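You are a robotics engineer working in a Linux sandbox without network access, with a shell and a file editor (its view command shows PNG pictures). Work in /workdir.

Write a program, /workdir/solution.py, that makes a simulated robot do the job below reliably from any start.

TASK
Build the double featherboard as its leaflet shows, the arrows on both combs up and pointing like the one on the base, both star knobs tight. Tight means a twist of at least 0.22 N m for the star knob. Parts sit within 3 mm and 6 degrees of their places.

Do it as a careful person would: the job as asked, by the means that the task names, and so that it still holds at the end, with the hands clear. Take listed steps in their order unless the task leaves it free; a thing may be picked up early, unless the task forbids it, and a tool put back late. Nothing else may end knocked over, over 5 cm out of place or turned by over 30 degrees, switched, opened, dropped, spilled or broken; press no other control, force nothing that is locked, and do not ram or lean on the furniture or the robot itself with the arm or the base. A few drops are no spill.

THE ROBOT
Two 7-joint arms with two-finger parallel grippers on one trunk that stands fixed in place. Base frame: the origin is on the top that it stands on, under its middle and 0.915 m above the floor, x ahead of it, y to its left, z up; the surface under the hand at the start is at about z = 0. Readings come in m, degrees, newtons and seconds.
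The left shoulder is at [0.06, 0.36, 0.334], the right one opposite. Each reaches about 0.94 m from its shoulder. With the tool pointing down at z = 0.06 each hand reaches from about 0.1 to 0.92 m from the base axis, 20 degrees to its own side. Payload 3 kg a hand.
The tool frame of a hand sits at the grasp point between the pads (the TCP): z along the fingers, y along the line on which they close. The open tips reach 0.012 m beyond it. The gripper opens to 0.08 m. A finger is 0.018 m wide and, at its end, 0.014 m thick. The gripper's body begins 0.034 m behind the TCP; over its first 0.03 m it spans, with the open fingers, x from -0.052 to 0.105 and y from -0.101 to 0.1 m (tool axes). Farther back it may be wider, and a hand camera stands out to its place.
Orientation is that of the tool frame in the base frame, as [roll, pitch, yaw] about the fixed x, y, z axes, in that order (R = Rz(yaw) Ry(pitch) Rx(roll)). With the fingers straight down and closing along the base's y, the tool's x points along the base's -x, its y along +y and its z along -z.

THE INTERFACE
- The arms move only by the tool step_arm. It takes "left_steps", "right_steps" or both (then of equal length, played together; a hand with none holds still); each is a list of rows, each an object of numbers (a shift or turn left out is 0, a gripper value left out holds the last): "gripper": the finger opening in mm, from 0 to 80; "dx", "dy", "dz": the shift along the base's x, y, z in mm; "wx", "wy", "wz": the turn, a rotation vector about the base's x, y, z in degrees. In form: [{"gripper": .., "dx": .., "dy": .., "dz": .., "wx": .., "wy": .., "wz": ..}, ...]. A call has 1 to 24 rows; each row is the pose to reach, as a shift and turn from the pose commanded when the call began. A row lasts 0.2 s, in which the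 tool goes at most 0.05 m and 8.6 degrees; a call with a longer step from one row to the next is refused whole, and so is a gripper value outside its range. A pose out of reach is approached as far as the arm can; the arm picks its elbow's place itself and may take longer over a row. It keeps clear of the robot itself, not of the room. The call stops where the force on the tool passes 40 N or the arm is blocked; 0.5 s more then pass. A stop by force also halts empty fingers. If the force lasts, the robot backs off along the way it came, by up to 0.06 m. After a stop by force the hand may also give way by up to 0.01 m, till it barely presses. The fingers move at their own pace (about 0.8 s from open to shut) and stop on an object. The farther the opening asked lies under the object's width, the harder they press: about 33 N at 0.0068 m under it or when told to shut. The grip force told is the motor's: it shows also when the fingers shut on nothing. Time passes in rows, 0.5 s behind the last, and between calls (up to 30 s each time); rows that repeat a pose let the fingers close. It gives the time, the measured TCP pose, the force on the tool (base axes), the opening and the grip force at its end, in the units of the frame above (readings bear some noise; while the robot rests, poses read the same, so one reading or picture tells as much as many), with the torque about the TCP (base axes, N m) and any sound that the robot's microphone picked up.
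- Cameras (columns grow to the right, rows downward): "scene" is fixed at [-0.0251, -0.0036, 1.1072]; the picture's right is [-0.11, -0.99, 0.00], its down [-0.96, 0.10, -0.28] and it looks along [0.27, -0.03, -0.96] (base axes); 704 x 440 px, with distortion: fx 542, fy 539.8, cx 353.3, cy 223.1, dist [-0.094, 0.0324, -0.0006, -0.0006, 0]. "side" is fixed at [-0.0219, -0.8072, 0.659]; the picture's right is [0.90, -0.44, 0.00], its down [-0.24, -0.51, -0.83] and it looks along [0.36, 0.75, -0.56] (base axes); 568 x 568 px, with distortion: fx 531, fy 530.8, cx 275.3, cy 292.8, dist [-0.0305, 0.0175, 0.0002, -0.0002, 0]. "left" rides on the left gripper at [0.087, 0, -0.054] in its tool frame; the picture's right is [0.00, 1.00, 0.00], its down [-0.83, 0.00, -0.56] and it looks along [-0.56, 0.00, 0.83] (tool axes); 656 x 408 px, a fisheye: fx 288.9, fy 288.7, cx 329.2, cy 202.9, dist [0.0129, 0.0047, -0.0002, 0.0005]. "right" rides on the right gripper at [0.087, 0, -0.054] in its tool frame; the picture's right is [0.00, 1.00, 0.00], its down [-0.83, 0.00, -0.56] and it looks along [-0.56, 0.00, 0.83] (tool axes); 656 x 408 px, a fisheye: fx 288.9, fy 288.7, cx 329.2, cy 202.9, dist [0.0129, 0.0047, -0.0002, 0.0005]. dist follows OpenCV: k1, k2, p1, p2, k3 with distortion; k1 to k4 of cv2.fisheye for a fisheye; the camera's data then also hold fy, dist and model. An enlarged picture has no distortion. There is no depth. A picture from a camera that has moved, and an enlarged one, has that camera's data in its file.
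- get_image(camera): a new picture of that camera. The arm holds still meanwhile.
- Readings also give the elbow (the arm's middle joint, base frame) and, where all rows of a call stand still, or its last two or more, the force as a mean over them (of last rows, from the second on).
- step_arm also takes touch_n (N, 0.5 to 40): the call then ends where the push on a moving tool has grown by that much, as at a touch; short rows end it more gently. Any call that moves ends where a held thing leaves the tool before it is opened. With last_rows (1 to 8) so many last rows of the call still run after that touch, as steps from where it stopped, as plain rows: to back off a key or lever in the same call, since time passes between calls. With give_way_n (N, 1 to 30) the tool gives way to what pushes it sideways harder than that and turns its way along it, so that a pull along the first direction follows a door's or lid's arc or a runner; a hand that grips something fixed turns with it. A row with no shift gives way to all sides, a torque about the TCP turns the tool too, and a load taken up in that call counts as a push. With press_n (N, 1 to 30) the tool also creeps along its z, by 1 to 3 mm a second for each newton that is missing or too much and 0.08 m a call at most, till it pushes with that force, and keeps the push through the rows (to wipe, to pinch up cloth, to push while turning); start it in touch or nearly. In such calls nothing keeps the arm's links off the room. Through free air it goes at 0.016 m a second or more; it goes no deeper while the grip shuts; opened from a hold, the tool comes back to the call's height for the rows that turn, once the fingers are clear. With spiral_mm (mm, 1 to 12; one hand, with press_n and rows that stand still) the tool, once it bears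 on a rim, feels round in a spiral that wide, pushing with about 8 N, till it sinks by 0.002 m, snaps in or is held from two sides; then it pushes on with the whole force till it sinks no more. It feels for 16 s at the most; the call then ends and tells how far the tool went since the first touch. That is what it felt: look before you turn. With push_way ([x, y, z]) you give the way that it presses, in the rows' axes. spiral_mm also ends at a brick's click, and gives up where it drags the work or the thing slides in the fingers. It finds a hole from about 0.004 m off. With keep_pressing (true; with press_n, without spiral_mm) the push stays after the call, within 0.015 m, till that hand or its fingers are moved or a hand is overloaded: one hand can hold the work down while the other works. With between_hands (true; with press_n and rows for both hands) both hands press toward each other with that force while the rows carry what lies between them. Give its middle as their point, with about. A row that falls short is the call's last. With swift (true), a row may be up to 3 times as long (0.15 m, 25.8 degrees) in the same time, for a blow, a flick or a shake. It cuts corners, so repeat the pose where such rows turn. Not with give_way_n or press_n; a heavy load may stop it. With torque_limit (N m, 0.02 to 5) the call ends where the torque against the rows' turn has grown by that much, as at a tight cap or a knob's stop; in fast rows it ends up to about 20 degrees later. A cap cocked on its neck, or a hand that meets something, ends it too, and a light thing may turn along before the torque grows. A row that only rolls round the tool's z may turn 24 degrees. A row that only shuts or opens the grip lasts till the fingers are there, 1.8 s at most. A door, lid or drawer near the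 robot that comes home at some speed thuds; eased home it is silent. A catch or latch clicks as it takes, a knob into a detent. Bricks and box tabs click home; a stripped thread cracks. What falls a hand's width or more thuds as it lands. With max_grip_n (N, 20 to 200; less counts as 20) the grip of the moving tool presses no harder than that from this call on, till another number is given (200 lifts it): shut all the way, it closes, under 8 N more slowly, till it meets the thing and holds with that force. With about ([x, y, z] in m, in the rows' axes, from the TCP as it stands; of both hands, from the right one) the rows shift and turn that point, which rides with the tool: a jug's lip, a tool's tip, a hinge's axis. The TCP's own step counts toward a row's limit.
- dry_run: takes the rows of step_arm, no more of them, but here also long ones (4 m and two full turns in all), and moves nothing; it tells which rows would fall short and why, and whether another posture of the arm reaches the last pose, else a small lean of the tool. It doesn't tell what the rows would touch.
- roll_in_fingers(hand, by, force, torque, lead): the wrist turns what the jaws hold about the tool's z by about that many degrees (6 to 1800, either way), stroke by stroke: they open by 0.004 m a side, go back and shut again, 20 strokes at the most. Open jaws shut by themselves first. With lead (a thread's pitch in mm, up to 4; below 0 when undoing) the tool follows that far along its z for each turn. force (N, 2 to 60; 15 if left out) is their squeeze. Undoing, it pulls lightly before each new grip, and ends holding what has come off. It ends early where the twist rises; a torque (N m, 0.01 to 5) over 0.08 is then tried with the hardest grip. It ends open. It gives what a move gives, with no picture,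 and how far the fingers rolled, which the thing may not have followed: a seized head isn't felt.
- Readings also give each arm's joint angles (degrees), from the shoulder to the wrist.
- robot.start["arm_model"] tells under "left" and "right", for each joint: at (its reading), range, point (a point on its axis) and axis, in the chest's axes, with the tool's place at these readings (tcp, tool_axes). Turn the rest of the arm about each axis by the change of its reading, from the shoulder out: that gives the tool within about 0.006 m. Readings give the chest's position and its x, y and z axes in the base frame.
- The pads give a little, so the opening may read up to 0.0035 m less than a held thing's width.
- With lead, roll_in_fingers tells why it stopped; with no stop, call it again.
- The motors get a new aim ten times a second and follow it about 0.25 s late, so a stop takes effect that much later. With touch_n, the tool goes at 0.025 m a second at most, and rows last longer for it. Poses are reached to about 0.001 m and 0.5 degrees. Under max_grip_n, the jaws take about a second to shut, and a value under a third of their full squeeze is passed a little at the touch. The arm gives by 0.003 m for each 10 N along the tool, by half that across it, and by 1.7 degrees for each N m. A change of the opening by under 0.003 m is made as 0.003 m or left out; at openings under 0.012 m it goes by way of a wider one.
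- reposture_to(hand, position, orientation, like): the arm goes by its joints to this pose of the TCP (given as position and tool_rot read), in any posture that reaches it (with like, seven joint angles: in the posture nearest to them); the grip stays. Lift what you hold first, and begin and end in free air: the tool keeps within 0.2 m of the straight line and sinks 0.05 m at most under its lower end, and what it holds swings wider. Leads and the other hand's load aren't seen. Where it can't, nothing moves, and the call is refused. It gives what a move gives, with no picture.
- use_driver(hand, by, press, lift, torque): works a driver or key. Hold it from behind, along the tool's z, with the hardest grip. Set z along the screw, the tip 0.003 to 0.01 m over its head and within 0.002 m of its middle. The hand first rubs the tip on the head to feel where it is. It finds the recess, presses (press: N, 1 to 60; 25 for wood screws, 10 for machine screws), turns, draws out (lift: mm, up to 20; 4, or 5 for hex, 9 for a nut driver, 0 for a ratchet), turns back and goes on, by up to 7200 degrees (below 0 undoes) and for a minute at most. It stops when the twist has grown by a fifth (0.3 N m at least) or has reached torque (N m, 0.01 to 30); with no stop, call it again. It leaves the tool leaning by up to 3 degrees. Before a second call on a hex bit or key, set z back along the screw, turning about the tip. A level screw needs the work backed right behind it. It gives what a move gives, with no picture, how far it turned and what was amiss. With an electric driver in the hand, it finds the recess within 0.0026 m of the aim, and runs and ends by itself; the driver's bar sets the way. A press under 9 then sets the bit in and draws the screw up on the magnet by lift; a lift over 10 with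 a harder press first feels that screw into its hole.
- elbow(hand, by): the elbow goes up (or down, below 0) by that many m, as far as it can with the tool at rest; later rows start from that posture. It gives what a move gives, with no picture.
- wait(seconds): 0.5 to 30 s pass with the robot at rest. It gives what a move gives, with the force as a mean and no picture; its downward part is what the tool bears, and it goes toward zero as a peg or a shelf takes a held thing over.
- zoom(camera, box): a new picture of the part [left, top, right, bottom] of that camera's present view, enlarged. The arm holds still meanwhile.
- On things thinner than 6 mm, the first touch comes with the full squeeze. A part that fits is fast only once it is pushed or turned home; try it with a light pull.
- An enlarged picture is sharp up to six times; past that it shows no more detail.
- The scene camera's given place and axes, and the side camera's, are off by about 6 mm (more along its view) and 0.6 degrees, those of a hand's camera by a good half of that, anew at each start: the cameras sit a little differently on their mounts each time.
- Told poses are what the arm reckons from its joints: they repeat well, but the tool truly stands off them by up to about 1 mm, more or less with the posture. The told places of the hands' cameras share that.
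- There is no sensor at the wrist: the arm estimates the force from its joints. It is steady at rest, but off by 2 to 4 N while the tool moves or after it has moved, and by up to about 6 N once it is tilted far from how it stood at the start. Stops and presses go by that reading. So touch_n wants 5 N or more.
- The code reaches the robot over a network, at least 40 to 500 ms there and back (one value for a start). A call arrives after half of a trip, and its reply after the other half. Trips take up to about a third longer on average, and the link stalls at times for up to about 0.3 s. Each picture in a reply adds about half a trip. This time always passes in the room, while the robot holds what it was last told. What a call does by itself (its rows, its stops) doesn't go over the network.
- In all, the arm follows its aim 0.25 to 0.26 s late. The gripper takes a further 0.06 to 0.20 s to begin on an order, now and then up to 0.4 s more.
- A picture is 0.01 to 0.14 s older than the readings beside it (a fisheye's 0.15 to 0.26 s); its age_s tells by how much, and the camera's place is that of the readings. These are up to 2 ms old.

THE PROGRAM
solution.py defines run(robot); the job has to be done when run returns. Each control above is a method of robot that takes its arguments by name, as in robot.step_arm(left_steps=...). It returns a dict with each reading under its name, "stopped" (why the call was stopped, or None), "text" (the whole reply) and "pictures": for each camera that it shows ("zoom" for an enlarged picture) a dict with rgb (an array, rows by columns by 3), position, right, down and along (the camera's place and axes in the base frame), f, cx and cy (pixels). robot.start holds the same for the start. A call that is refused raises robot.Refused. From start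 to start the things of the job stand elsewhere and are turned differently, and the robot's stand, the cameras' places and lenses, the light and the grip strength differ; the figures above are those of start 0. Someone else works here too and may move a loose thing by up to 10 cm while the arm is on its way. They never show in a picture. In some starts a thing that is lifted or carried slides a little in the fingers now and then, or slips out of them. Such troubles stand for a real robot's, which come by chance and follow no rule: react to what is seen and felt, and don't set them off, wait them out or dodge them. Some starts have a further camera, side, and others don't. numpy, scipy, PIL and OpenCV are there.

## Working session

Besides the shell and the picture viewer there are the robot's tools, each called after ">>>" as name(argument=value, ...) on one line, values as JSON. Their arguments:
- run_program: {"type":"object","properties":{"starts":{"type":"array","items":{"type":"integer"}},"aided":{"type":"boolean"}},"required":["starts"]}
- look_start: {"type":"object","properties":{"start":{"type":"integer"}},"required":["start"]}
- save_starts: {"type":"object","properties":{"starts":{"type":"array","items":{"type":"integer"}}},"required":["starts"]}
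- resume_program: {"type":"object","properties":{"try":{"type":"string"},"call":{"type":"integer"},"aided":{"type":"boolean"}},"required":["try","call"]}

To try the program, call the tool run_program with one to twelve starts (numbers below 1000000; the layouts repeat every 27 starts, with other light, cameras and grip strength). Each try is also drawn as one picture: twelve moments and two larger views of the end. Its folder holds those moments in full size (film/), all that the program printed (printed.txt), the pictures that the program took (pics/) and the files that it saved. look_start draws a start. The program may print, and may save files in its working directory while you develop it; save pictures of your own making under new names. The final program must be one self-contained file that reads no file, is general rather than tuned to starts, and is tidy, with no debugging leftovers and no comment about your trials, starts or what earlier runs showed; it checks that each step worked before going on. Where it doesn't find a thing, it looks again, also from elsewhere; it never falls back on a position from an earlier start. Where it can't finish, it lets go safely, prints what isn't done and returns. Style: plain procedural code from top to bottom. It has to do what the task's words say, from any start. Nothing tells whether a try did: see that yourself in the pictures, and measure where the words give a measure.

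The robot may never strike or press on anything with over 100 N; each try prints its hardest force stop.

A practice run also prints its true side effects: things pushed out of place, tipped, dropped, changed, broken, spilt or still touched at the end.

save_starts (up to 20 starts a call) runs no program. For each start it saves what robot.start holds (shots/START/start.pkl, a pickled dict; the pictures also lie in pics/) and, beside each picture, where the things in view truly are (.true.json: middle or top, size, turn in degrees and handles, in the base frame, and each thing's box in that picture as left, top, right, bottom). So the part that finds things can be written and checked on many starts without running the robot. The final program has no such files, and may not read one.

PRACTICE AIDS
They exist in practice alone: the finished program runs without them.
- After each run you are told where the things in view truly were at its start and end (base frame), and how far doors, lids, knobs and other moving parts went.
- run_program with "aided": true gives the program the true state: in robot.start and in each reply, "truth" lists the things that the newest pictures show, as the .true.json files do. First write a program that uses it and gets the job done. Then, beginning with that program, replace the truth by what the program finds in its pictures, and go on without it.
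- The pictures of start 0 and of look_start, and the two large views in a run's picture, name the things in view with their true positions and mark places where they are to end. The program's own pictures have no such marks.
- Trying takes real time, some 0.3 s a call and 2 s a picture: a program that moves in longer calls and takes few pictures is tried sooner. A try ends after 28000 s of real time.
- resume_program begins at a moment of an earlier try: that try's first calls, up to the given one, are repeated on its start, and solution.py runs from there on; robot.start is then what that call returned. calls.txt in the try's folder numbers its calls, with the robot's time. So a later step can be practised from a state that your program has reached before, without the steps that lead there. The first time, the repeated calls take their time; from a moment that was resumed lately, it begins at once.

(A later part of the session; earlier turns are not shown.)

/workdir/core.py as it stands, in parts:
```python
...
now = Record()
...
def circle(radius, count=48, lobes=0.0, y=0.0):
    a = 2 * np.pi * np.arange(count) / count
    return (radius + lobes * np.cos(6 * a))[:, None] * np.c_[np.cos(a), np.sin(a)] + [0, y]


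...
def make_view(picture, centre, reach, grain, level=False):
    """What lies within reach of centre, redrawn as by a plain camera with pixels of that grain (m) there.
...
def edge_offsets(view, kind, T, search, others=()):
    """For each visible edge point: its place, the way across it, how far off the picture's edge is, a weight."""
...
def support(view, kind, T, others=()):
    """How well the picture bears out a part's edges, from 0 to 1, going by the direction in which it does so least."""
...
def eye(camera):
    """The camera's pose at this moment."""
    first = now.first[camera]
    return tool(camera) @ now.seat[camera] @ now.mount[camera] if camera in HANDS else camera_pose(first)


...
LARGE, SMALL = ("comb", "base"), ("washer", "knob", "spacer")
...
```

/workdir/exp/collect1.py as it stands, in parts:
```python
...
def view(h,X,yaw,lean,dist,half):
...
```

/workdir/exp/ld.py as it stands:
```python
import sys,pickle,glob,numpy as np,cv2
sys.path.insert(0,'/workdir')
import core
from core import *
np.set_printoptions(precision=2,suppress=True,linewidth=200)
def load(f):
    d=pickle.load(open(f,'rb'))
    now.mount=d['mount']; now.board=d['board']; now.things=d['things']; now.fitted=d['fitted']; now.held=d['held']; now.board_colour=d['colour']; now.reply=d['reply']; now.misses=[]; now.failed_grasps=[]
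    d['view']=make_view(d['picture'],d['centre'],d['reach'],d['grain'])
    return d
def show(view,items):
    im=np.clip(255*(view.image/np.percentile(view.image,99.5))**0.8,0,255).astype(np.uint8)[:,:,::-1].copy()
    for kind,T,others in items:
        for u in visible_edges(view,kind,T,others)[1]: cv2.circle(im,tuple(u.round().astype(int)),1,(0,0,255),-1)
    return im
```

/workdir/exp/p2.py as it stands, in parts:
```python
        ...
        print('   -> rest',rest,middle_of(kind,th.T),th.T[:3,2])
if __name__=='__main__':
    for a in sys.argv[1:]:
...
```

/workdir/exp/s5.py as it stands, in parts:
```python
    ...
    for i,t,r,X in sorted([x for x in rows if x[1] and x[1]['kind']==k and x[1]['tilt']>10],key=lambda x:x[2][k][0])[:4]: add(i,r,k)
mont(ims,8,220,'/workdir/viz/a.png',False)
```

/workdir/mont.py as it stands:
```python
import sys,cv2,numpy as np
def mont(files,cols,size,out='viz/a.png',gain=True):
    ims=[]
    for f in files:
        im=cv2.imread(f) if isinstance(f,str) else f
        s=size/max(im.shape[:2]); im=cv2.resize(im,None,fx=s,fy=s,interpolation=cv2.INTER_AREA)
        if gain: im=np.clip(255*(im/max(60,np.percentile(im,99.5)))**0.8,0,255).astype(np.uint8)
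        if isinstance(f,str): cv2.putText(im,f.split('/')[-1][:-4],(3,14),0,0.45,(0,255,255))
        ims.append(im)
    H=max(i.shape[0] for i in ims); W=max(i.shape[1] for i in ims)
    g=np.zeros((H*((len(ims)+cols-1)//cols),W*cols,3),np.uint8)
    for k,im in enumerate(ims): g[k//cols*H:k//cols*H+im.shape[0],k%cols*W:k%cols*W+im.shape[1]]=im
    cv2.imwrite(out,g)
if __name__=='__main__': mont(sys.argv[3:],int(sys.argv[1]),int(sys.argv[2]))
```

>>> run_program(starts=[81,88,83,96])

```text
start 81: the program ran to its end; ended at 754 s after 272 calls; force stops 0; side effects: none; picture: runs/030_start81/film.png
truly, at the start (base frame, m): maple featherboard comb middle [0.285, 0.234, 0.027], turned -90.0 degrees; aluminium spacer middle [0.45, -0.34, 0.022], turned -113.0 degrees; brass washer middle [0.27, -0.235, 0.021], turned 180.0 degrees; maple featherboard comb middle [0.415, 0.234, 0.027], turned -90.0 degrees; aluminium spacer middle [0.311, -0.369, 0.022], turned -108.0 degrees; brass washer middle [0.36, -0.235, 0.021], turned 180.0 degrees; star knob middle [0.211, -0.208, 0.024], turned -163.0 degrees; star knob middle [0.367, -0.086, 0.024], turned 94.0 degrees; fixings box latch middle [0.464, -0.691, 0.141], turned to 0.0 degrees (shut 0.0, open 100.0); steel bench weight middle [0.32, -0.641, 0.101], turned -90.0 degrees; featherboard leaflet middle [0.638, 0.24, 0.133], turned -91.0 degrees; ear defenders middle [0.58, -0.516, 0.041], turned -90.0 degrees; dowel box lid middle [0.32, -0.641, 0.068], turned -96.0 degrees; trivet leaflet middle [0.631, -0.2, 0.133], turned -90.0 degrees; hinge middle [0.53, -0.745, 0.093], turned -90.0 degrees; dowel box middle [0.32, -0.641, 0.03], turned -96.0 degrees
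truly, at the end (base frame, m): maple featherboard comb middle [0.285, -0.02, 0.056], turned -89.0 degrees; aluminium spacer middle [0.45, -0.34, 0.022], turned -113.0 degrees; brass washer middle [0.27, -0.235, 0.021], turned 180.0 degrees; maple featherboard comb middle [0.395, 0.004, 0.019], turned -87.0 degrees; aluminium spacer middle [0.311, -0.369, 0.022], turned -108.0 degrees; brass washer middle [0.36, -0.235, 0.021], turned 180.0 degrees; star knob middle [0.211, -0.208, 0.024], turned -163.0 degrees; star knob middle [0.408, -0.164, 0.024], turned 105.0 degrees; fixings box latch middle [0.464, -0.691, 0.141], turned to 0.0 degrees (shut 0.0, open 100.0); steel bench weight middle [0.32, -0.641, 0.101], turned -90.0 degrees; ear defenders middle [0.58, -0.516, 0.041], turned -90.0 degrees; dowel box lid middle [0.32, -0.641, 0.068], turned -96.0 degrees; featherboard leaflet middle [0.638, 0.24, 0.133], turned -91.0 degrees; trivet leaflet middle [0.631, -0.2, 0.133], turned -90.0 degrees; dowel box middle [0.32, -0.641, 0.03], turned -96.0 degrees
truly, parts that move: fixings box latch turns from 0 (shut) to 100 (open) degrees: 0 at the start, 0 to 0 on the way, 0 at the end
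310, -372, 22], 0, 0.83), ('spacer', [449, -343, 22], 1, 0.63)]
[428] scan left [ 0.3575  0.4476 -0.0001] [('comb', [395, 3, 18], 2, 0.78), ('washer', [360, -238, 21], 0, 0.69), ('knob', [409, -166, 24], 4, 0.48), ('washer', [270, -238, 21], 0, 0.92), ('knob', [211, -211, 24], 0, 0.7), ('spacer', [310, -372, 22], 0, 0.83), ('spacer', [449, -343, 22], 1, 0.63)]
[459] scan right [ 0.3383 -0.0025  0.012 ] [('washer', [360, -238, 21], 0, 0.69), ('knob', [409, -166, 24], 4, 0.48), ('washer', [270, -238, 21], 0, 0.92), ('knob', [211, -211, 24], 0, 0.7), ('spacer', [310, -372, 22], 0, 0.83), ('spacer', [449, -343, 22], 1, 0.63), ('comb', [396, 4, 19], 0, 0.7)]
[485] scan right [ 0.3388 -0.2825  0.012 ] [('comb', [396, 4, 19], 0, 0.7), ('spacer', [313, -372, 22], 2, 0.93), ('spacer', [452, -343, 22], 1, 0.7), ('washer', [361, -238, 21], 1, 0.6), ('knob', [409, -166, 24], 0, 0.53), ('washer', [271, -238, 21], 1, 0.88), ('knob', [212, -211, 24], 1, 0.69)]
[536] scan left [0.3378 0.2775 0.0119] [('comb', [396, 4, 19], 0, 0.7), ('spacer', [313, -372, 22], 2, 0.93), ('spacer', [452, -343, 22], 1, 0.7), ('washer', [361, -238, 21], 1, 0.6), ('knob', [409, -166, 24], 0, 0.53), ('washer', [271, -238, 21], 1, 0.88), ('knob', [212, -211, 24], 1, 0.69)]
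[602] scan left [ 0.3383 -0.0025  0.012 ] [('spacer', [313, -372, 22], 2, 0.93), ('spacer', [452, -343, 22], 1, 0.7), ('washer', [361, -238, 21], 1, 0.6), ('knob', [409, -166, 24], 0, 0.53), ('washer', [271, -238, 21], 1, 0.88), ('knob', [212, -211, 24], 1, 0.69), ('comb', [394, 5, 18], 0, 0.74)]
[644] scan right [ 0.3388 -0.2825  0.012 ] [('comb', [394, 5, 18], 0, 0.74), ('spacer', [312, -370, 22], 1, 0.58), ('spacer', [451, -341, 22], 1, 0.68), ('washer', [361, -236, 21], 0, 0.7), ('knob', [409, -165, 24], 1, 0.44), ('washer', [271, -236, 21], 0, 0.91), ('knob', [212, -209, 24], 0, 0.71)]
[692] scan left [0.3378 0.2775 0.0119] [('comb', [394, 5, 18], 0, 0.74), ('spacer', [312, -370, 22], 1, 0.58), ('spacer', [451, -341, 22], 1, 0.68), ('washer', [361, -236, 21], 0, 0.7), ('knob', [409, -165, 24], 1, 0.44), ('washer', [271, -236, 21], 0, 0.91), ('knob', [212, -209, 24], 0, 0.71)]
Stopping: no base is to be found
Not done: the lower comb is not fitted, the first spacer is not fitted, the second spacer is not fitted, the upper comb is not fitted, the first washer is not fitted, the second washer is not fitted, the first knob is not fitted, the second knob is not fitted, the first knob is not tight, the second knob is not tight

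start 88: the program ran to its end; ended at 660 s after 301 calls; force stops 0; side effects: none; picture: runs/030_start88/film.png
truly, at the start (base frame, m): maple featherboard comb middle [0.285, 0.334, 0.027], turned -90.0 degrees; aluminium spacer middle [0.319, -0.016, 0.022], turned 31.0 degrees; brass washer middle [0.27, -0.135, 0.021], turned 180.0 degrees; maple featherboard comb middle [0.415, 0.334, 0.027], turned -90.0 degrees; aluminium spacer middle [0.325, 0.229, 0.022], turned 37.0 degrees; brass washer middle [0.36, -0.135, 0.021], turned 180.0 degrees; star knob middle [0.239, -0.27, 0.024], turned -1.0 degrees; star knob middle [0.433, 0.012, 0.024], turned 38.0 degrees; trivet leaflet middle [0.631, -0.1, 0.133], turned -90.0 degrees; featherboard leaflet middle [0.638, 0.361, 0.133], turned -91.0 degrees; ear defenders middle [0.58, -0.416, 0.041], turned -90.0 degrees; blue kit board middle [0.36, 0.1, 0.01], turned -90.0 degrees
truly, at the end (base frame, m): maple featherboard comb middle [0.345, 0.11, 0.028], turned -90.0 degrees; aluminium spacer middle [0.319, -0.016, 0.022], turned 31.0 degrees; brass washer middle [0.27, -0.135, 0.021], turned -180.0 degrees; maple featherboard comb middle [0.415, 0.334, 0.027], turned -90.0 degrees; aluminium spacer middle [0.325, 0.229, 0.022], turned 37.0 degrees; brass washer middle [0.36, -0.135, 0.021], turned -180.0 degrees; star knob middle [0.239, -0.27, 0.024], turned -1.0 degrees; star knob middle [0.433, 0.012, 0.024], turned 38.0 degrees; fixings box latch middle [0.464, -0.591, 0.141], turned to 0.0 degrees (shut 0.0, open 100.0); steel bench weight middle [0.32, -0.541, 0.101], turned -90.0 degrees; dowel box lid middle [0.32, -0.541, 0.068], turned -96.0 degrees; ear defenders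 middle [0.58, -0.416, 0.041], turned -90.0 degrees; featherboard leaflet middle [0.638, 0.361, 0.133], turned -91.0 degrees; dowel box middle [0.32, -0.541, 0.03], turned -96.0 degrees; fixings box lid middle [0.53, -0.741, 0.15], turned -90.0 degrees; clear fixings box middle [0.525, -0.74, 0.111], turned -90.0 degrees
truly, parts that move: fixings box latch turns from 0 (shut) to 100 (open) degrees: 0 at the start, 0 to 0 on the way, 0 at the end
sher', [359, -136, 21], 1, 0.79), ('base', [286, 99, 27], 0, 0.49), ('comb', [344, 110, 27], 20, 0.78), ('spacer', [318, -17, 22], 1, 0.74), ('knob', [432, 11, 24], 0, 0.59), ('spacer', [325, 228, 22], 1, 0.75)]
[542] base right 0.53 at [0.3101 0.1002 0.0121] moved [0.6 1.1 0.8] yaw 0.1
[542] inspect right lower comb 0.11 False off [0.3 0.5 2.7] tilt 11.3 yaw -0.3
At the lower comb: the comb can neither be taken nor pushed clear
[557] scan left [0.3442 0.1098 0.012 ] [('comb', [414, 334, 26], 179, 0.6), ('knob', [239, -270, 24], 1, 0.56), ('washer', [267, -138, 13], 1, 0.87), ('washer', [359, -136, 21], 1, 0.79), ('base', [287, 99, 28], 0, 0.55), ('comb', [344, 110, 27], 20, 0.77), ('spacer', [318, -17, 22], 1, 0.72), ('knob', [432, 11, 24], 1, 0.58), ('spacer', [325, 228, 22], 1, 0.78)]
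[578] base right 0.51 at [0.3098 0.1008 0.0121] moved [0.2 1.9 0.4] yaw 0.1
[578] inspect right lower comb 0.11 False off [0.5 0.2 2.7] tilt 11.3 yaw -0.4
At the lower comb: the comb can neither be taken nor pushed clear
[593] scan left [0.3442 0.1096 0.012 ] [('comb', [414, 334, 26], 179, 0.6), ('knob', [239, -270, 24], 1, 0.56), ('washer', [267, -138, 13], 1, 0.87), ('washer', [359, -136, 21], 1, 0.79), ('base', [287, 99, 27], 0, 0.56), ('comb', [344, 110, 27], 20, 0.78), ('spacer', [318, -17, 22], 1, 0.73), ('knob', [432, 11, 24], 1, 0.58), ('spacer', [325, 228, 22], 1, 0.79)]
[614] base right 0.53 at [0.3102 0.1001 0.0121] moved [0.6 1.3 0.6] yaw 0.3
[614] inspect right lower comb 0.10 False off [-0.0925  0.1537  0.2847] tilt 1.6 yaw -0.3
At the lower comb: the comb can neither be taken nor pushed clear
[630] scan left [0.3442 0.1098 0.012 ] [('comb', [414, 334, 26], 179, 0.6), ('knob', [239, -270, 24], 1, 0.56), ('washer', [267, -138, 13], 1, 0.87), ('washer', [359, -136, 21], 1, 0.79), ('base', [286, 99, 28], 0, 0.54), ('comb', [344, 110, 27], 20, 0.77), ('spacer', [318, -17, 22], 1, 0.73), ('knob', [432, 11, 24], 1, 0.59), ('spacer', [324, 228, 22], 1, 0.8)]
[654] base right 0.52 at [0.3099 0.1001 0.012 ] moved [0.5 1.5 0.2] yaw 0.1
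[654] inspect right lower comb 0.09 False off [-0.1  0.3  1.3] tilt 5.6 yaw 0.2
Stopping: the lower comb kept going wrong
Not done: the lower comb is not fitted, the first spacer is not fitted, the second spacer is not fitted, the upper comb is not fitted, the first washer is not fitted, the second washer is not fitted, the first knob is not fitted, the second knob is not fitted, the first knob is not tight, the second knob is not tight

start 83: the program ran to its end; ended at 1259 s after 568 calls; force stops 0; side effects: none; picture: runs/030_start83/film.png
truly, at the start (base frame, m): maple featherboard comb middle [0.285, 0.234, 0.027], turned -90.0 degrees; aluminium spacer middle [0.488, 0.09, 0.022], turned -10.0 degrees; brass washer middle [0.27, -0.235, 0.021], turned 180.0 degrees; maple featherboard comb middle [0.415, 0.234, 0.027], turned -90.0 degrees; aluminium spacer middle [0.379, 0.124, 0.022], turned 119.0 degrees; brass washer middle [0.36, -0.235, 0.021], turned 180.0 degrees; star knob middle [0.304, -0.286, 0.024], turned -104.0 degrees; star knob middle [0.419, -0.235, 0.024], turned -52.0 degrees; trivet leaflet middle [0.631, -0.2, 0.133], turned -90.0 degrees; featherboard leaflet middle [0.631, 0.24, 0.133], turned -90.0 degrees; ear defenders middle [0.58, -0.516, 0.041], turned -90.0 degrees; fixings box latch middle [0.464, -0.691, 0.141], turned to 0.0 degrees (shut 0.0, open 100.0); steel bench weight middle [0.32, -0.641, 0.101], turned -90.0 degrees; hinge middle [0.53, -0.745, 0.093], turned -90.0 degrees; dowel box lid middle [0.32, -0.641, 0.068], turned -96.0 degrees
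truly, at the end (base frame, m): maple featherboard comb middle [0.325, 0.0, 0.035], turned -90.0 degrees; aluminium spacer middle [0.313, -0.061, 0.052], turned -39.0 degrees; brass washer middle [0.27, -0.235, 0.021], turned 180.0 degrees; maple featherboard comb middle [0.415, 0.234, 0.027], turned -90.0 degrees; aluminium spacer middle [0.31, 0.045, 0.052], turned 89.0 degrees; brass washer middle [0.36, -0.235, 0.021], turned 180.0 degrees; star knob middle [0.304, -0.286, 0.024], turned -104.0 degrees; star knob middle [0.419, -0.235, 0.024], turned -52.0 degrees; fixings box latch middle [0.464, -0.691, 0.141], turned to 0.0 degrees (shut 0.0, open 100.0); steel bench weight middle [0.32, -0.641, 0.101], turned -90.0 degrees; ear defenders middle [0.58, -0.516, 0.041], turned -90.0 degrees; dowel box lid middle [0.32, -0.641, 0.068], turned -96.0 degrees; featherboard leaflet middle [0.631, 0.24, 0.133], turned -90.0 degrees; trivet leaflet middle [0.631, -0.2, 0.133], turned -90.0 degrees; dowel box middle [0.32, -0.641, 0.03], turned -96.0 degrees
truly, parts that move: fixings box latch turns from 0 (shut) to 100 (open) degrees: 0 at the start, 0 to 0 on the way, 0 at the end
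21], 0, 0.83), ('knob', [420, -235, 23], 2, 0.69), ('washer', [271, -235, 21], 0, 0.93), ('base', [288, 0, 28], 0, 0.48)]
[1094] scan right [ 0.3089 -0.4997 -0.    ] [('comb', [412, 234, 27], 179, 0.57), ('knob', [304, -286, 24], 2, 0.81), ('washer', [360, -235, 21], 0, 0.83), ('knob', [420, -235, 23], 2, 0.69), ('washer', [271, -235, 21], 0, 0.93), ('base', [288, 0, 28], 0, 0.48)]
[1103] scan left [ 0.3613  0.4502 -0.    ] [('comb', [412, 234, 27], 179, 0.57), ('knob', [304, -286, 24], 2, 0.81), ('washer', [360, -235, 21], 0, 0.83), ('knob', [420, -235, 23], 2, 0.69), ('washer', [271, -235, 21], 0, 0.93), ('base', [288, 0, 28], 0, 0.48)]
[1121] scan right [0.3402 0.0003 0.012 ] [('comb', [412, 234, 27], 179, 0.57), ('knob', [304, -286, 24], 2, 0.81), ('washer', [360, -235, 21], 0, 0.83), ('knob', [420, -235, 23], 2, 0.69), ('washer', [271, -235, 21], 0, 0.93), ('base', [287, 1, 28], 0, 0.5)]
[1128] scan right [ 0.3394 -0.2797  0.012 ] [('comb', [412, 234, 27], 179, 0.57), ('base', [287, 1, 28], 0, 0.5), ('knob', [304, -285, 23], 2, 0.68), ('washer', [360, -234, 21], 1, 0.66), ('knob', [420, -234, 27], 25, 0.31), ('washer', [270, -234, 21], 2, 0.87)]
[1155] scan left [0.3409 0.2803 0.012 ] [('base', [287, 1, 28], 0, 0.5), ('knob', [304, -285, 23], 2, 0.68), ('washer', [360, -234, 21], 1, 0.66), ('knob', [420, -234, 27], 25, 0.31), ('washer', [270, -234, 21], 2, 0.87), ('comb', [414, 232, 26], 179, 0.61)]
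[1190] scan left [0.3402 0.0003 0.012 ] [('knob', [304, -285, 23], 2, 0.68), ('washer', [360, -234, 21], 1, 0.66), ('knob', [420, -234, 27], 25, 0.31), ('washer', [270, -234, 21], 2, 0.87), ('comb', [414, 232, 26], 179, 0.61), ('base', [286, 3, 28], 0, 0.5)]
[1207] scan right [ 0.3394 -0.2797  0.012 ] [('comb', [414, 232, 26], 179, 0.61), ('base', [286, 3, 28], 0, 0.5), ('knob', [304, -287, 24], 2, 0.69), ('washer', [360, -235, 21], 1, 0.67), ('knob', [423, -235, 27], 50, 0.31), ('washer', [270, -235, 21], 0, 0.92)]
[1234] scan left [0.3409 0.2803 0.012 ] [('base', [286, 3, 28], 0, 0.5), ('knob', [304, -287, 24], 2, 0.69), ('washer', [360, -235, 21], 1, 0.67), ('knob', [423, -235, 27], 50, 0.31), ('washer', [270, -235, 21], 0, 0.92), ('comb', [413, 237, 25], 180, 0.6)]
Stopping: no spacer is to be found
Not done: the second spacer is not fitted, the upper comb is not fitted, the first washer is not fitted, the second washer is not fitted, the first knob is not fitted, the second knob is not fitted, the first knob is not tight, the second knob is not tight

start 96: the program ran to its end; ended at 1652 s after 794 calls; force stops 0; side effects: none; picture: runs/030_start96/film.png
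truly, at the start (base frame, m): maple featherboard comb middle [0.285, 0.334, 0.027], turned -90.0 degrees; aluminium spacer middle [0.394, -0.271, 0.022], turned -165.0 degrees; brass washer middle [0.27, -0.135, 0.021], turned 180.0 degrees; maple featherboard comb middle [0.415, 0.334, 0.027], turned -90.0 degrees; aluminium spacer middle [0.193, -0.214, 0.01], turned -56.0 degrees; brass washer middle [0.36, -0.135, 0.021], turned 180.0 degrees; star knob middle [0.414, -0.006, 0.024], turned -28.0 degrees; star knob middle [0.431, -0.095, 0.024], turned -166.0 degrees; featherboard leaflet middle [0.635, 0.341, 0.133], turned -91.0 degrees; trivet leaflet middle [0.631, -0.1, 0.133], turned -90.0 degrees; ear defenders middle [0.58, -0.416, 0.041], turned -90.0 degrees; blue kit board middle [0.36, 0.1, 0.01], turned -90.0 degrees; featherboard base middle [0.287, 0.1, 0.051], turned -90.0 degrees; fixings box latch middle [0.464, -0.591, 0.141], turned to 0.0 degrees (shut 0.0, open 100.0); steel bench weight middle [0.32, -0.541, 0.101], turned -90.0 degrees; dowel box lid middle [0.32, -0.541, 0.068], turned -96.0 degrees
truly, at the end (base frame, m): maple featherboard comb middle [0.322, 0.1, 0.035], turned -88.0 degrees; aluminium spacer middle [0.309, 0.056, 0.052], turned 36.0 degrees; brass washer middle [0.31, 0.146, 0.081], turned -149.0 degrees; maple featherboard comb middle [0.324, 0.1, 0.068], turned -90.0 degrees; aluminium spacer middle [0.309, 0.146, 0.052], turned -37.0 degrees; brass washer middle [0.322, 0.046, 0.077], turned -111.0 degrees; star knob middle [0.413, -0.006, 0.024], turned -28.0 degrees; star knob middle [0.43, -0.095, 0.024], turned -166.0 degrees; fixings box latch middle [0.464, -0.591, 0.141], turned to 0.0 degrees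 (shut 0.0, open 100.0); steel bench weight middle [0.32, -0.541, 0.101], turned -90.0 degrees; dowel box lid middle [0.32, -0.541, 0.068], turned -96.0 degrees; ear defenders middle [0.58, -0.416, 0.041], turned -90.0 degrees; featherboard leaflet middle [0.635, 0.341, 0.133], turned -91.0 degrees; dowel box middle [0.32, -0.541, 0.03], turned -96.0 degrees; fixings box lid middle [0.53, -0.741, 0.15], turned -90.0 degrees; clear fixings box middle [0.525, -0.74, 0.111], turned -90.0 degrees
truly, parts that move: fixings box latch turns from 0 (shut) to 100 (open) degrees: 0 at the start, 0 to 0 on the way, 0 at the end
eft washer True opening 0.0234 off [0.1306 0.5266 0.106 ]
[1343] base left 0.42 at [0.3086 0.1011 0.0119] moved [-0.0588 -0.4556 -0.0092] yaw -0.4
[1343] held left washer 0.76 0.76 shift [-0.4722  0.1171  0.536 ] turn [ 1.  -0.3  0. ]
[1343] fitting left yaw 30 drop 0.006 cost 127
[1347] DROP second washer 0.009 -0.01
At the second washer: dropped on purpose
[1352] scan left [0.3175 0.0465 0.012 ] [('base', [286, 101, 28], 0, 0.48), ('knob', [413, -6, 24], 2, 0.55), ('knob', [429, -94, 24], 0, 0.55)]
[1364] base left 0.54 at [0.3086 0.1013 0.0119] moved [-0.4552 -0.1601  0.2533] yaw -0.5
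[1364] inspect left second washer 0.09 False off [-0.0941 -0.0009 -0.0208] tilt 0.0 yaw -0.0
[1367] scan left [0.3368 0.2899 0.012 ] [('knob', [413, -6, 24], 2, 0.55), ('knob', [429, -94, 24], 0, 0.55), ('base', [286, 100, 28], 0, 0.42)]
[1397] scan right [ 0.3364 -0.1501  0.012 ] [('base', [286, 100, 28], 0, 0.42), ('knob', [415, -5, 24], 1, 0.51), ('knob', [432, -94, 24], 3, 0.53)]
[1416] scan right [ 0.1617  0.1    -0.    ] [('knob', [415, -5, 24], 1, 0.51), ('knob', [432, -94, 24], 3, 0.53), ('base', [288, 100, 28], 0, 0.49)]
[1427] scan right [ 0.3112 -0.4001  0.    ] [('knob', [415, -5, 24], 1, 0.51), ('knob', [432, -94, 24], 3, 0.53), ('base', [288, 100, 28], 0, 0.49)]
[1438] scan left [ 0.3621  0.5499 -0.    ] [('knob', [415, -5, 24], 1, 0.51), ('knob', [432, -94, 24], 3, 0.53), ('base', [288, 100, 28], 0, 0.49)]
[1457] scan left [0.3417 0.0999 0.012 ] [('knob', [432, -94, 24], 3, 0.53), ('base', [287, 101, 28], 0, 0.48), ('knob', [413, -5, 24], 0, 0.54)]
[1470] scan right [ 0.3414 -0.1801  0.012 ] [('base', [287, 101, 28], 0, 0.48), ('knob', [413, -5, 24], 0, 0.54), ('knob', [430, -93, 24], 1, 0.58)]
[1508] scan left [0.3419 0.3799 0.012 ] [('base', [287, 101, 28], 0, 0.48), ('knob', [413, -5, 24], 0, 0.54), ('knob', [430, -93, 24], 1, 0.58)]
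[1559] scan left [0.3417 0.0999 0.012 ] [('knob', [430, -93, 24], 1, 0.58), ('base', [285, 102, 28], 0, 0.55), ('knob', [412, -4, 24], 1, 0.6)]
[1572] scan right [ 0.3414 -0.1801  0.012 ] [('base', [285, 102, 28], 0, 0.55), ('knob', [412, -4, 24], 1, 0.6), ('knob', [430, -96, 24], 1, 0.46)]
[1613] scan left [0.3419 0.3799 0.012 ] [('base', [285, 102, 28], 0, 0.55), ('knob', [412, -4, 24], 1, 0.6), ('knob', [430, -96, 24], 1, 0.46)]
Stopping: no washer is to be found
Not done: the second washer is not fitted, the first knob is not fitted, the second knob is not fitted, the first knob is not tight, the second knob is not tight
```

```bash
cd /workdir; for s in 81 88 83 96; do echo "== $s"; grep -E 'DROP|^At |shove|put down|inspect.*True|Stopping' runs/030_start$s/printed.txt | uniq | cut -c1-150 | awk '!seen[$0]++' | head -32; done; ls runs/030_start81/film runs/030_start81/pics | head -30
```

```text
== 81
[58] put down right knob tilt 0 at [ 0.4086 -0.1623  0.0241] lean 0
[90] DROP lower comb 0.035 -0.008
At the lower comb: dropped on purpose
[110] shove left comb [ 0.0002 -0.05    0.0001] lean 0 at [0.3597 0.0896 0.025 ]
At the lower comb: no hand can take the comb at [ 0.346 -0.009  0.012], so it was pushed
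[185] DROP lower comb -0.016 -0.014
At the lower comb: a comb slipped out of the right hand
Stopping: no base is to be found
== 88
[65] DROP lower comb 0.038 0.002
At the lower comb: dropped on purpose
[97] shove left comb [ 0.0001 -0.12    0.0002] lean 20 at [0.3617 0.1994 0.0278]
At the lower comb: no hand can take the comb at [0.347 0.101 0.011], so it was pushed
At the lower comb: the base is not where it was
[186] put down left comb tilt 2 at [ 0.3592 -0.2195  0.0219] lean 20
[254] DROP lower comb 0.023 0.009
At the lower comb: the comb can neither be taken nor pushed clear
Stopping: the lower comb kept going wrong
== 83
[73] DROP lower comb 0.03 -0.005
At the lower comb: dropped on purpose
[102] shove left comb [-0.0001 -0.05    0.    ] lean 0 at [0.3508 0.0925 0.0253]
At the lower comb: no hand can take the comb at [ 0.336 -0.006  0.012], so it was pushed
[190] DROP lower comb -0.005 -0.015
At the lower comb: the base is not where it was
[270] put down left comb tilt 2 at [ 0.4349 -0.1067  0.021 ] lean 24
[351] inspect right lower comb 0.74 True off [0.1 0.7 2.2] tilt 10.8 yaw -0.0
[395] inspect left first spacer 0.69 True off [-0.2765 -0.2888 -0.3748] tilt 0.5 yaw -0.0
[421] DROP second spacer 0.003 -0.015
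At the second spacer: dropped on purpose
At the second spacer: the spacer is not where it was
At the second spacer: the left hand got no proper hold of a spacer
At the second spacer: the spacer can neither be taken nor pushed clear
Stopping: no spacer is to be found
== 96
[68] DROP lower comb 0.038 0.015
At the lower comb: dropped on purpose
[101] shove right comb [ 0.    0.05 -0.  ] lean 20 at [0.362  0.0166 0.028 ]
At the lower comb: no hand can take the comb at [0.348 0.115 0.011], so it was pushed
[178] DROP lower comb 0.02 0.013
At the lower comb: the comb can neither be taken nor pushed clear
[624] inspect right lower comb 0.77 True off [-1.   1.1 -0.6] tilt 0.4 yaw 0.8
[666] inspect left first spacer 0.58 True off [-0.3  0.8 -0.2] tilt 0.2 yaw -0.0
[693] DROP second spacer -0.012 -0.004
At the second spacer: dropped on purpose
[742] put down right spacer tilt 91 at [ 0.3364 -0.2201  0.0232] lean 12
[769] put down right spacer tilt 12 at [ 0.3614 -0.2201  0.0241] lean 35
[823] inspect right second spacer 0.59 True off [ 0.0093  0.0457 -0.1958] tilt 0.4 yaw 0.0
[886] DROP upper comb 0.06 0.002
At the upper comb: dropped on purpose
[917] shove right comb [-0.0002  0.05    0.    ] lean 20 at [0.3708 0.0044 0.0278]
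At the upper comb: no hand can take the comb at [0.368 0.102 0.011], so it was pushed
At the upper comb: the comb does not go onto the stud
[1001] put down left comb tilt 0 at [0.4367 0.1798 0.0191] lean 0
At the upper comb: the left hand got no proper hold of a comb
[1119] DROP upper comb 0.004 -0.005
[1148] shove right comb [-0.0003  0.05    0.    ] lean 0 at [0.3817 0.0067 0.0251]
At the upper comb: no hand can take the comb at [0.395 0.105 0.026], so it was pushed
[1286] inspect right upper comb 0.72 True off [-0.6  0.9  3.3] tilt 18.1 yaw 0.2
[1324] inspect left first washer 0.76 True off [0.6 0.  2.9] tilt 17.0 yaw -0.0
[1347] DROP second washer 0.009 -0.01
At the second washer: dropped on purpose
Stopping: no washer is to be found
runs/030_start81/film:
00_0s.png
01_32s.png
02_66s.png
03_92s.png
04_125s.png
05_161s.png
06_223s.png
07_279s.png
08_355s.png
09_448s.png
10_620s.png
11_754s.png

runs/030_start81/pics:
000_left.json
000_left.png
000_right.json
000_right.png
000_scene.json
000_scene.png
000_side.json
000_side.png
003_left.json
003_left.png
004_zoom.json
004_zoom.png
006_zoom.json
006_zoom.png
007_zoom.json
```

```bash
cd /workdir; for s in 81 88 83 96; do ls runs/030_start$s/pics | grep -E '(left|right).png' | tr '\n' ' '; echo; grep -n get_image runs/030_start$s/calls.txt | awk '{printf "%s:%s ", $1,$2}' | sed 's/[0-9]*://1' | cut -c1-500; echo; done
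```

```text
000_left.png 000_right.png 003_left.png 016_right.png 058_right.png 066_right.png 093_right.png 124_left.png 133_right.png 178_right.png 193_left.png 207_right.png 219_right.png 232_right.png 242_left.png 254_right.png 265_right.png 276_left.png 285_left.png 298_right.png 309_left.png 
3:4.1 13:13:24.1 46:46:88.0 53:53:96.1 75:75:138.1 101:101:181.6 109:109:194.3 148:148:279.3 161:161:312.5 173:173:356.9 184:184:385.5 196:196:412.6 205:205:428.1 216:216:458.7 226:226:485.5 235:235:535.7 243:243:602.4 255:255:644.3 264:264:691.9 

000_left.png 000_right.png 004_left.png 017_right.png 043_right.png 053_left.png 088_left.png 121_left.png 132_left.png 161_left.png 170_left.png 187_left.png 204_left.png 221_left.png 237_left.png 254_left.png 270_left.png 287_left.png 303_left.png 319_left.png 335_left.png 
3:5.7 13:13:24.1 33:33:62.0 41:41:73.9 68:68:133.8 95:95:186.0 105:105:205.9 130:130:251.0 138:138:262.7 153:153:299.0 168:168:335.4 183:183:375.2 198:198:412.5 213:213:447.9 228:228:485.2 243:243:521.2 258:258:557.1 273:273:592.9 288:288:630.3 

000_left.png 000_right.png 004_left.png 017_right.png 040_right.png 049_left.png 078_right.png 110_right.png 118_right.png 145_right.png 160_left.png 174_right.png 197_right.png 205_right.png 206_right.png 259_right.png 284_left.png 309_right.png 334_right.png 348_right.png 362_right.png 374_left.png 383_left.png 390_left.png 399_left.png 406_left.png 415_left.png 422_left.png 431_right.png 438_right.png 446_right.png 454_left.png 460_left.png 466_left.png 472_left.png 482_right.png 491_right.png 499_left.png 508_right.png 516_right.png 524_right.png 531_left.png 537_left.png 545_left.png 554_right.png 560_right.png 569_right.png 576_left.png 583_right.png 590_right.png 598_left.png 605_left.png 613_right.png 621_left.png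 
3:5.4 13:13:30.5 30:30:70.0 37:37:81.2 59:59:131.8 85:85:186.0 92:92:196.1 116:116:243.7 128:128:270.6 140:140:295.0 161:161:331.5 168:168:345.9 169:169:347.0 218:218:431.7 241:241:485.0 265:265:530.0 288:288:575.3 301:301:607.0 314:314:630.7 326:326:653.9 334:334:682.0 341:341:691.0 349:349:717.0 356:356:725.9 364:364:749.4 371:371:759.3 380:380:783.6 386:386:804.1 394:394:820.7 401:401:831.1 407:407:848.4 413:413:860.6 419:419:869.8 428:428:891.9 437:437:920.5 444:444:937.1 453:453:961.0 460:4

000_left.png 000_right.png 004_left.png 017_right.png 043_right.png 053_left.png 085_left.png 119_left.png 122_left.png 130_left.png 148_left.png 166_left.png 183_left.png 200_left.png 217_left.png 233_left.png 250_left.png 266_left.png 283_left.png 302_left.png 327_right.png 334_right.png 335_right.png 390_left.png 476_left.png 488_right.png 497_left.png 522_left.png 571_left.png 597_left.png 638_right.png 661_left.png 702_right.png 710_right.png 711_right.png 716_right.png 717_right.png 769_left.png 779_left.png 788_right.png 795_right.png 802_right.png 809_left.png 816_left.png 824_right.png 832_left.png 838_left.png 846_right.png 854_left.png 
3:5.5 13:13:23.9 33:33:65.9 41:41:76.8 65:65:125.8 94:94:172.5 97:97:175.6 104:104:184.2 119:119:218.6 134:134:256.8 149:149:293.8 164:164:329.3 179:179:367.6 194:194:405.7 209:209:444.4 224:224:479.4 239:239:519.4 257:257:563.6 280:280:605.4 287:287:618.8 288:288:619.6 341:341:703.7 423:423:860.5 434:434:882.3 443:443:894.2 467:467:941.8 515:515:1019.8 540:540:1062.6 580:580:1131.1 602:602:1182.0 642:642:1261.7 650:650:1272.9 651:651:1273.6 655:655:1278.1 656:656:1278.8 707:707:1352.1 717:717:1
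```

```bash
cd /workdir/exp; cat runs 2>/dev/null; cat ../runs/030_start81/pics/133_right.json | head -c 700; cat > lv.py <<'EOF'
"""lv.py run:pic:x:y ... level views of saved pictures -> viz/a.png"""
from ld import *
import json
from PIL import Image
def pic(run,name):
    d=glob.glob(f'/workdir/runs/{run}')[0]; f=glob.glob(f'{d}/pics/{name}*.png')[0]
    j=json.load(open(f[:-4]+'.json')); j['rgb']=np.array(Image.open(f).convert('RGB')); j.setdefault('f',j.get('fx')); j['camera']='left'; j['hiders']=[]
    return j
if __name__=='__main__':
    now.mount={'left':np.eye(4)}
    ims=[]
    for a in sys.argv[1:]:
        run,name,x,y=a.split(':'); v=make_view(pic(run,name),np.array([float(x),float(y),0.03]),0.12,0.00057,level=True)
        im=show(v,[]); cv2.putText(im,a,(3,14),0,0.45,(0,255,255)); ims.append(im)
    while len(ims)%3: ims.append(ims[0]*0)
    cv2.imwrite('/workdir/viz/a.png',np.vstack([np.hstack(ims[i:i+3]) for i in range(0,len(ims),3)]))
EOF
python3 lv.py 030_start81:133:0.3:0 030_start88:170:0.32:0.1 030_start83:118:0.3:0 030_start83:259:0.3:0 030_start96:130:0.32:0.1 030_start96:769:0.3:0.1
```

```text
{"position": [0.3083, -0.0124, 0.3916], "right": [0.0007, 1.0, -0.0026], "down": [0.9645, -0.0, 0.2641], "along": [0.2641, -0.0027, -0.9645], "f": 288.9, "cx": 329.2, "cy": 202.9, "fy": 288.7, "dist": [0.0129, 0.0047, -0.0002, 0.0005], "model": "fisheye", "age_s": 0.233}
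```

View /workdir/viz/a.png

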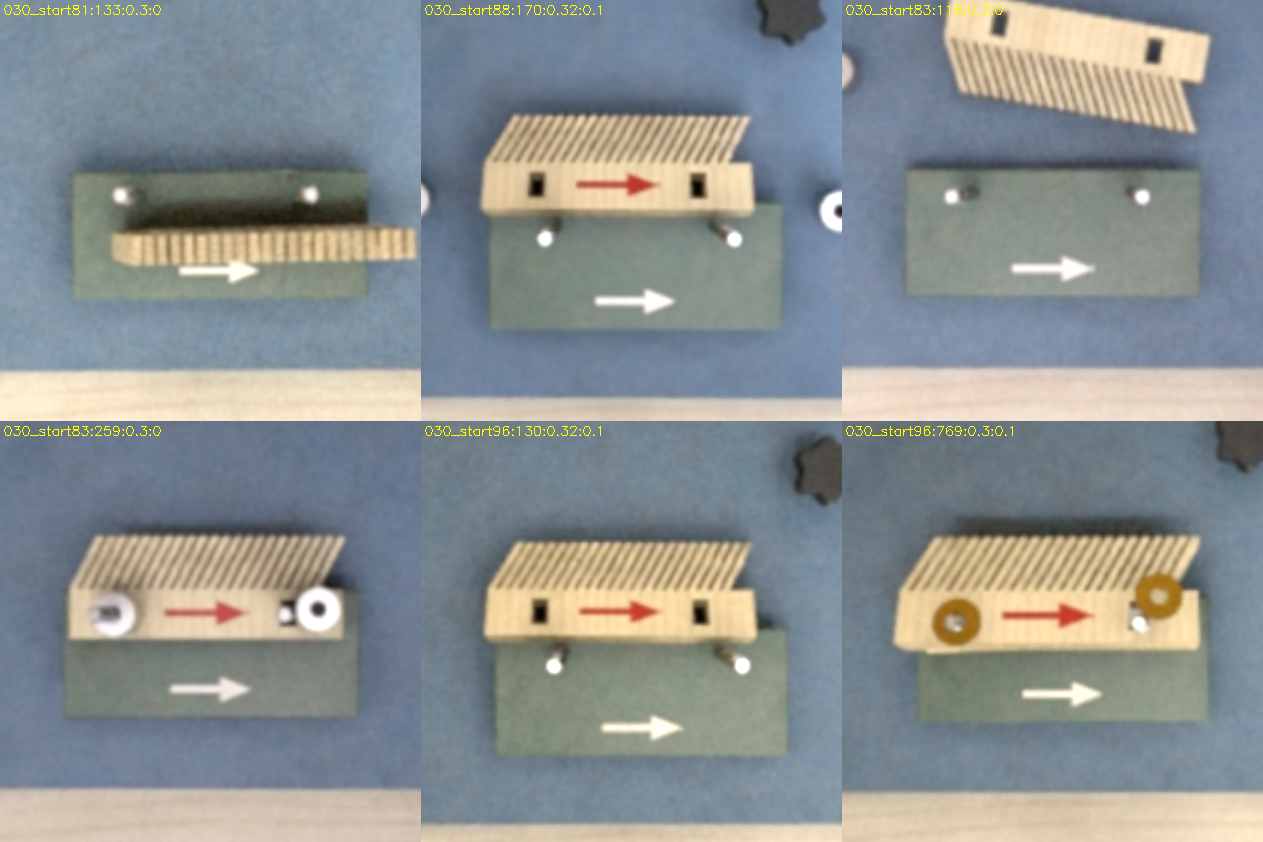

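```bash
cd /workdir; sed -n '/DROP second spacer/,$p' runs/030_start83/printed.txt | cut -c1-260 | head -24; python3 mont.py 4 320 $(ls runs/030_start83/*hover.jpg | tail -4)
```

```text
[421] DROP second spacer 0.003 -0.015
At the second spacer: dropped on purpose
[431] scan right [ 0.3119 -0.0596  0.012 ] [('comb', [412, 234, 27], 180, 0.57), ('knob', [304, -286, 24], 2, 0.83), ('washer', [361, -235, 21], 0, 0.78), ('knob', [420, -235, 23], 3, 0.62), ('washer', [271, -234, 21], 0, 0.94), ('base', [287, 1, 27], 0, 0.64)
[447] base right 0.47 at [0.3103 0.0001 0.0122] moved [-0.0202 -0.5726  0.6385] yaw 0.0
[447] inspect right second spacer 0.10 False off [ 2.  -0.5  1.5] tilt 6.0 yaw 0.0
[447] plan left spacer plan_setting_down lean 7 yaw -180 cost 184 330
[458] hover left spacer 0.37 then 0.37 colour True at [ 0.2021 -0.1564  0.023 ] moved [ 8.2  0.2 12. ] tilt 89
[458] plan right spacer plan_setting_down lean 50 yaw -269 cost 96 276
[470] hover right spacer 0.21 then 0.21 colour True at [ 0.1913 -0.1572  0.011 ] moved [-10.8  -0.8 -12. ] tilt 88
At the second spacer: the spacer is not where it was
[485] scan left [ 0.1939 -0.1567  0.012 ] [('comb', [412, 234, 27], 180, 0.57), ('knob', [420, -235, 23], 3, 0.62), ('base', [285, 0, 28], 0, 0.5), ('washer', [361, -237, 13], 1, 0.58), ('washer', [268, -235, 21], 1, 0.59), ('knob', [302, -286, 24], 0, 0.58), 
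[500] base left 0.44 at [0.3087 0.0003 0.012 ] moved [0.2 0.9 0.2] yaw -0.4
[500] inspect left second spacer 0.11 False off [ 2.2 -0.2  1.5] tilt 5.8 yaw 0.0
[500] plan left spacer plan_setting_down lean 1 yaw 0 cost 92 232
[506] hover left spacer 0.38 then 0.38 colour True at [ 0.1847 -0.1378  0.0111] moved [-7.5  1.4  0.1] tilt 91
[518] grasp left spacer True opening 0.0 off [ 0.2373 -0.0196 -0.1926]
At the second spacer: the left hand got no proper hold of a spacer
[530] scan right [ 0.1922 -0.1392  0.012 ] [('comb', [412, 234, 27], 180, 0.57), ('knob', [420, -235, 23], 3, 0.62), ('base', [287, 0, 28], 0, 0.47), ('washer', [360, -235, 21], 1, 0.6), ('spacer', [194, -138, 11], 90, 0.48), ('washer', [270, -235, 21], 0, 0.6
[544] base right 0.45 at [0.3103 0.0004 0.0122] moved [-0.1911  0.0302  0.1696] yaw 0.0
[544] inspect right second spacer 0.10 False off [ 2.1 -0.5  1.5] tilt 5.5 yaw 0.0
[544] plan left spacer plan_setting_down lean 0 yaw -180 cost 119 266
[554] hover left spacer 0.34 then 0.34 colour True at [ 0.1954 -0.1368  0.011 ] moved [1.2 1.2 0.1] tilt 91
[563] grasp left spacer True opening 0.0 off [ 0.1092  0.5815 -0.3916]
At the second spacer: the left hand got no proper hold of a spacer
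```

View /workdir/viz/a.png

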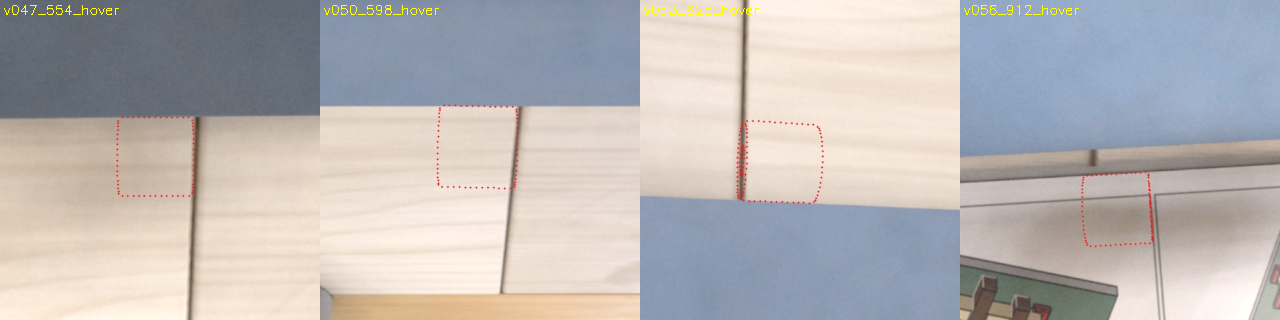

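```bash
cd /workdir/exp; export OMP_NUM_THREADS=1 OPENBLAS_NUM_THREADS=1; cat > w2.py <<'EOF'
from ld import *
import collections
def support2(view, kind, T, others=()):
    points, ways, offsets, weights, share = edge_offsets(view, kind, T, 2.0, others)
    if len(offsets) < 20: return 0.0
    compass = circle(1, 12).T
    groups = ((points - points.mean(0)) @ view.T[:3, :2] @ compass > 0)*1.0
    borne = (weights * np.exp(-(offsets / (1.3 * view.grain)) ** 2)) @ groups / groups.sum(0)
    return borne.min()
res=collections.defaultdict(list)
for f in sorted(glob.glob('/workdir/runs/0[23][0-9]*/v*.pkl')):
    if 'base' in f: continue
    try: d=load(f)
    except Exception as e: continue
    kind,T,others=d['items'][0]
    if kind not in SMALL: continue
    a,b=support(d['view'],kind,T,others),support2(d['view'],kind,T,others)
    if a>0.25: res[kind,f.split('_')[-1][:-4],'lying' if abs(T[2,2])<0.7 else 'up'].append((b/a,a,b,f.split('/')[-2][4:]+'/'+f.split('/')[-1][:4]))
for k,v in sorted(res.items()):
    v.sort(); print(k,len(v),'median ratio %.2f'%np.median([x[0] for x in v]),' '.join(f'{x[1]:.2f}>{x[2]:.2f}({x[3]})' for x in v[:9] if x[0]<0.8))
EOF
time python3 w2.py
```

```text
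('knob', 'held', 'lying') 3 median ratio 0.77 0.43>0.31(start79/v050) 0.38>0.29(start57/v052)
('knob', 'held', 'up') 15 median ratio 0.77 0.39>0.17(start79/v038) 0.45>0.30(start27/v046) 0.38>0.26(start60/v061) 0.56>0.39(start58/v054) 0.43>0.30(start79/v052) 0.43>0.31(start27/v055) 0.46>0.35(start56/v056) 0.44>0.34(start57/v055) 0.51>0.41(start58/v045)
('knob', 'hover', 'lying') 2 median ratio 0.96 
('knob', 'hover', 'up') 21 median ratio 0.97 0.40>0.30(start57/v053)
('knob', 'inspect', 'up') 49 median ratio 0.95 
('spacer', 'held', 'lying') 5 median ratio 0.91 
('spacer', 'held', 'up') 25 median ratio 1.01 
('spacer', 'hover', 'lying') 11 median ratio 0.55 0.29>0.07(start83/v050) 0.31>0.10(start83/v047) 0.38>0.13(start83/v044) 0.39>0.15(start83/v056) 0.29>0.14(start83/v053) 0.33>0.18(start83/v040) 0.56>0.40(start76/v021)
('spacer', 'hover', 'up') 36 median ratio 0.97 
('spacer', 'inspect', 'up') 21 median ratio 0.99 
('washer', 'held', 'up') 39 median ratio 1.01 0.63>0.47(start54/v035)
('washer', 'hover', 'up') 65 median ratio 0.99 
('washer', 'inspect', 'up') 16 median ratio 0.91 
real	0m50.239s
user	0m39.771s
sys	0m2.382s
```

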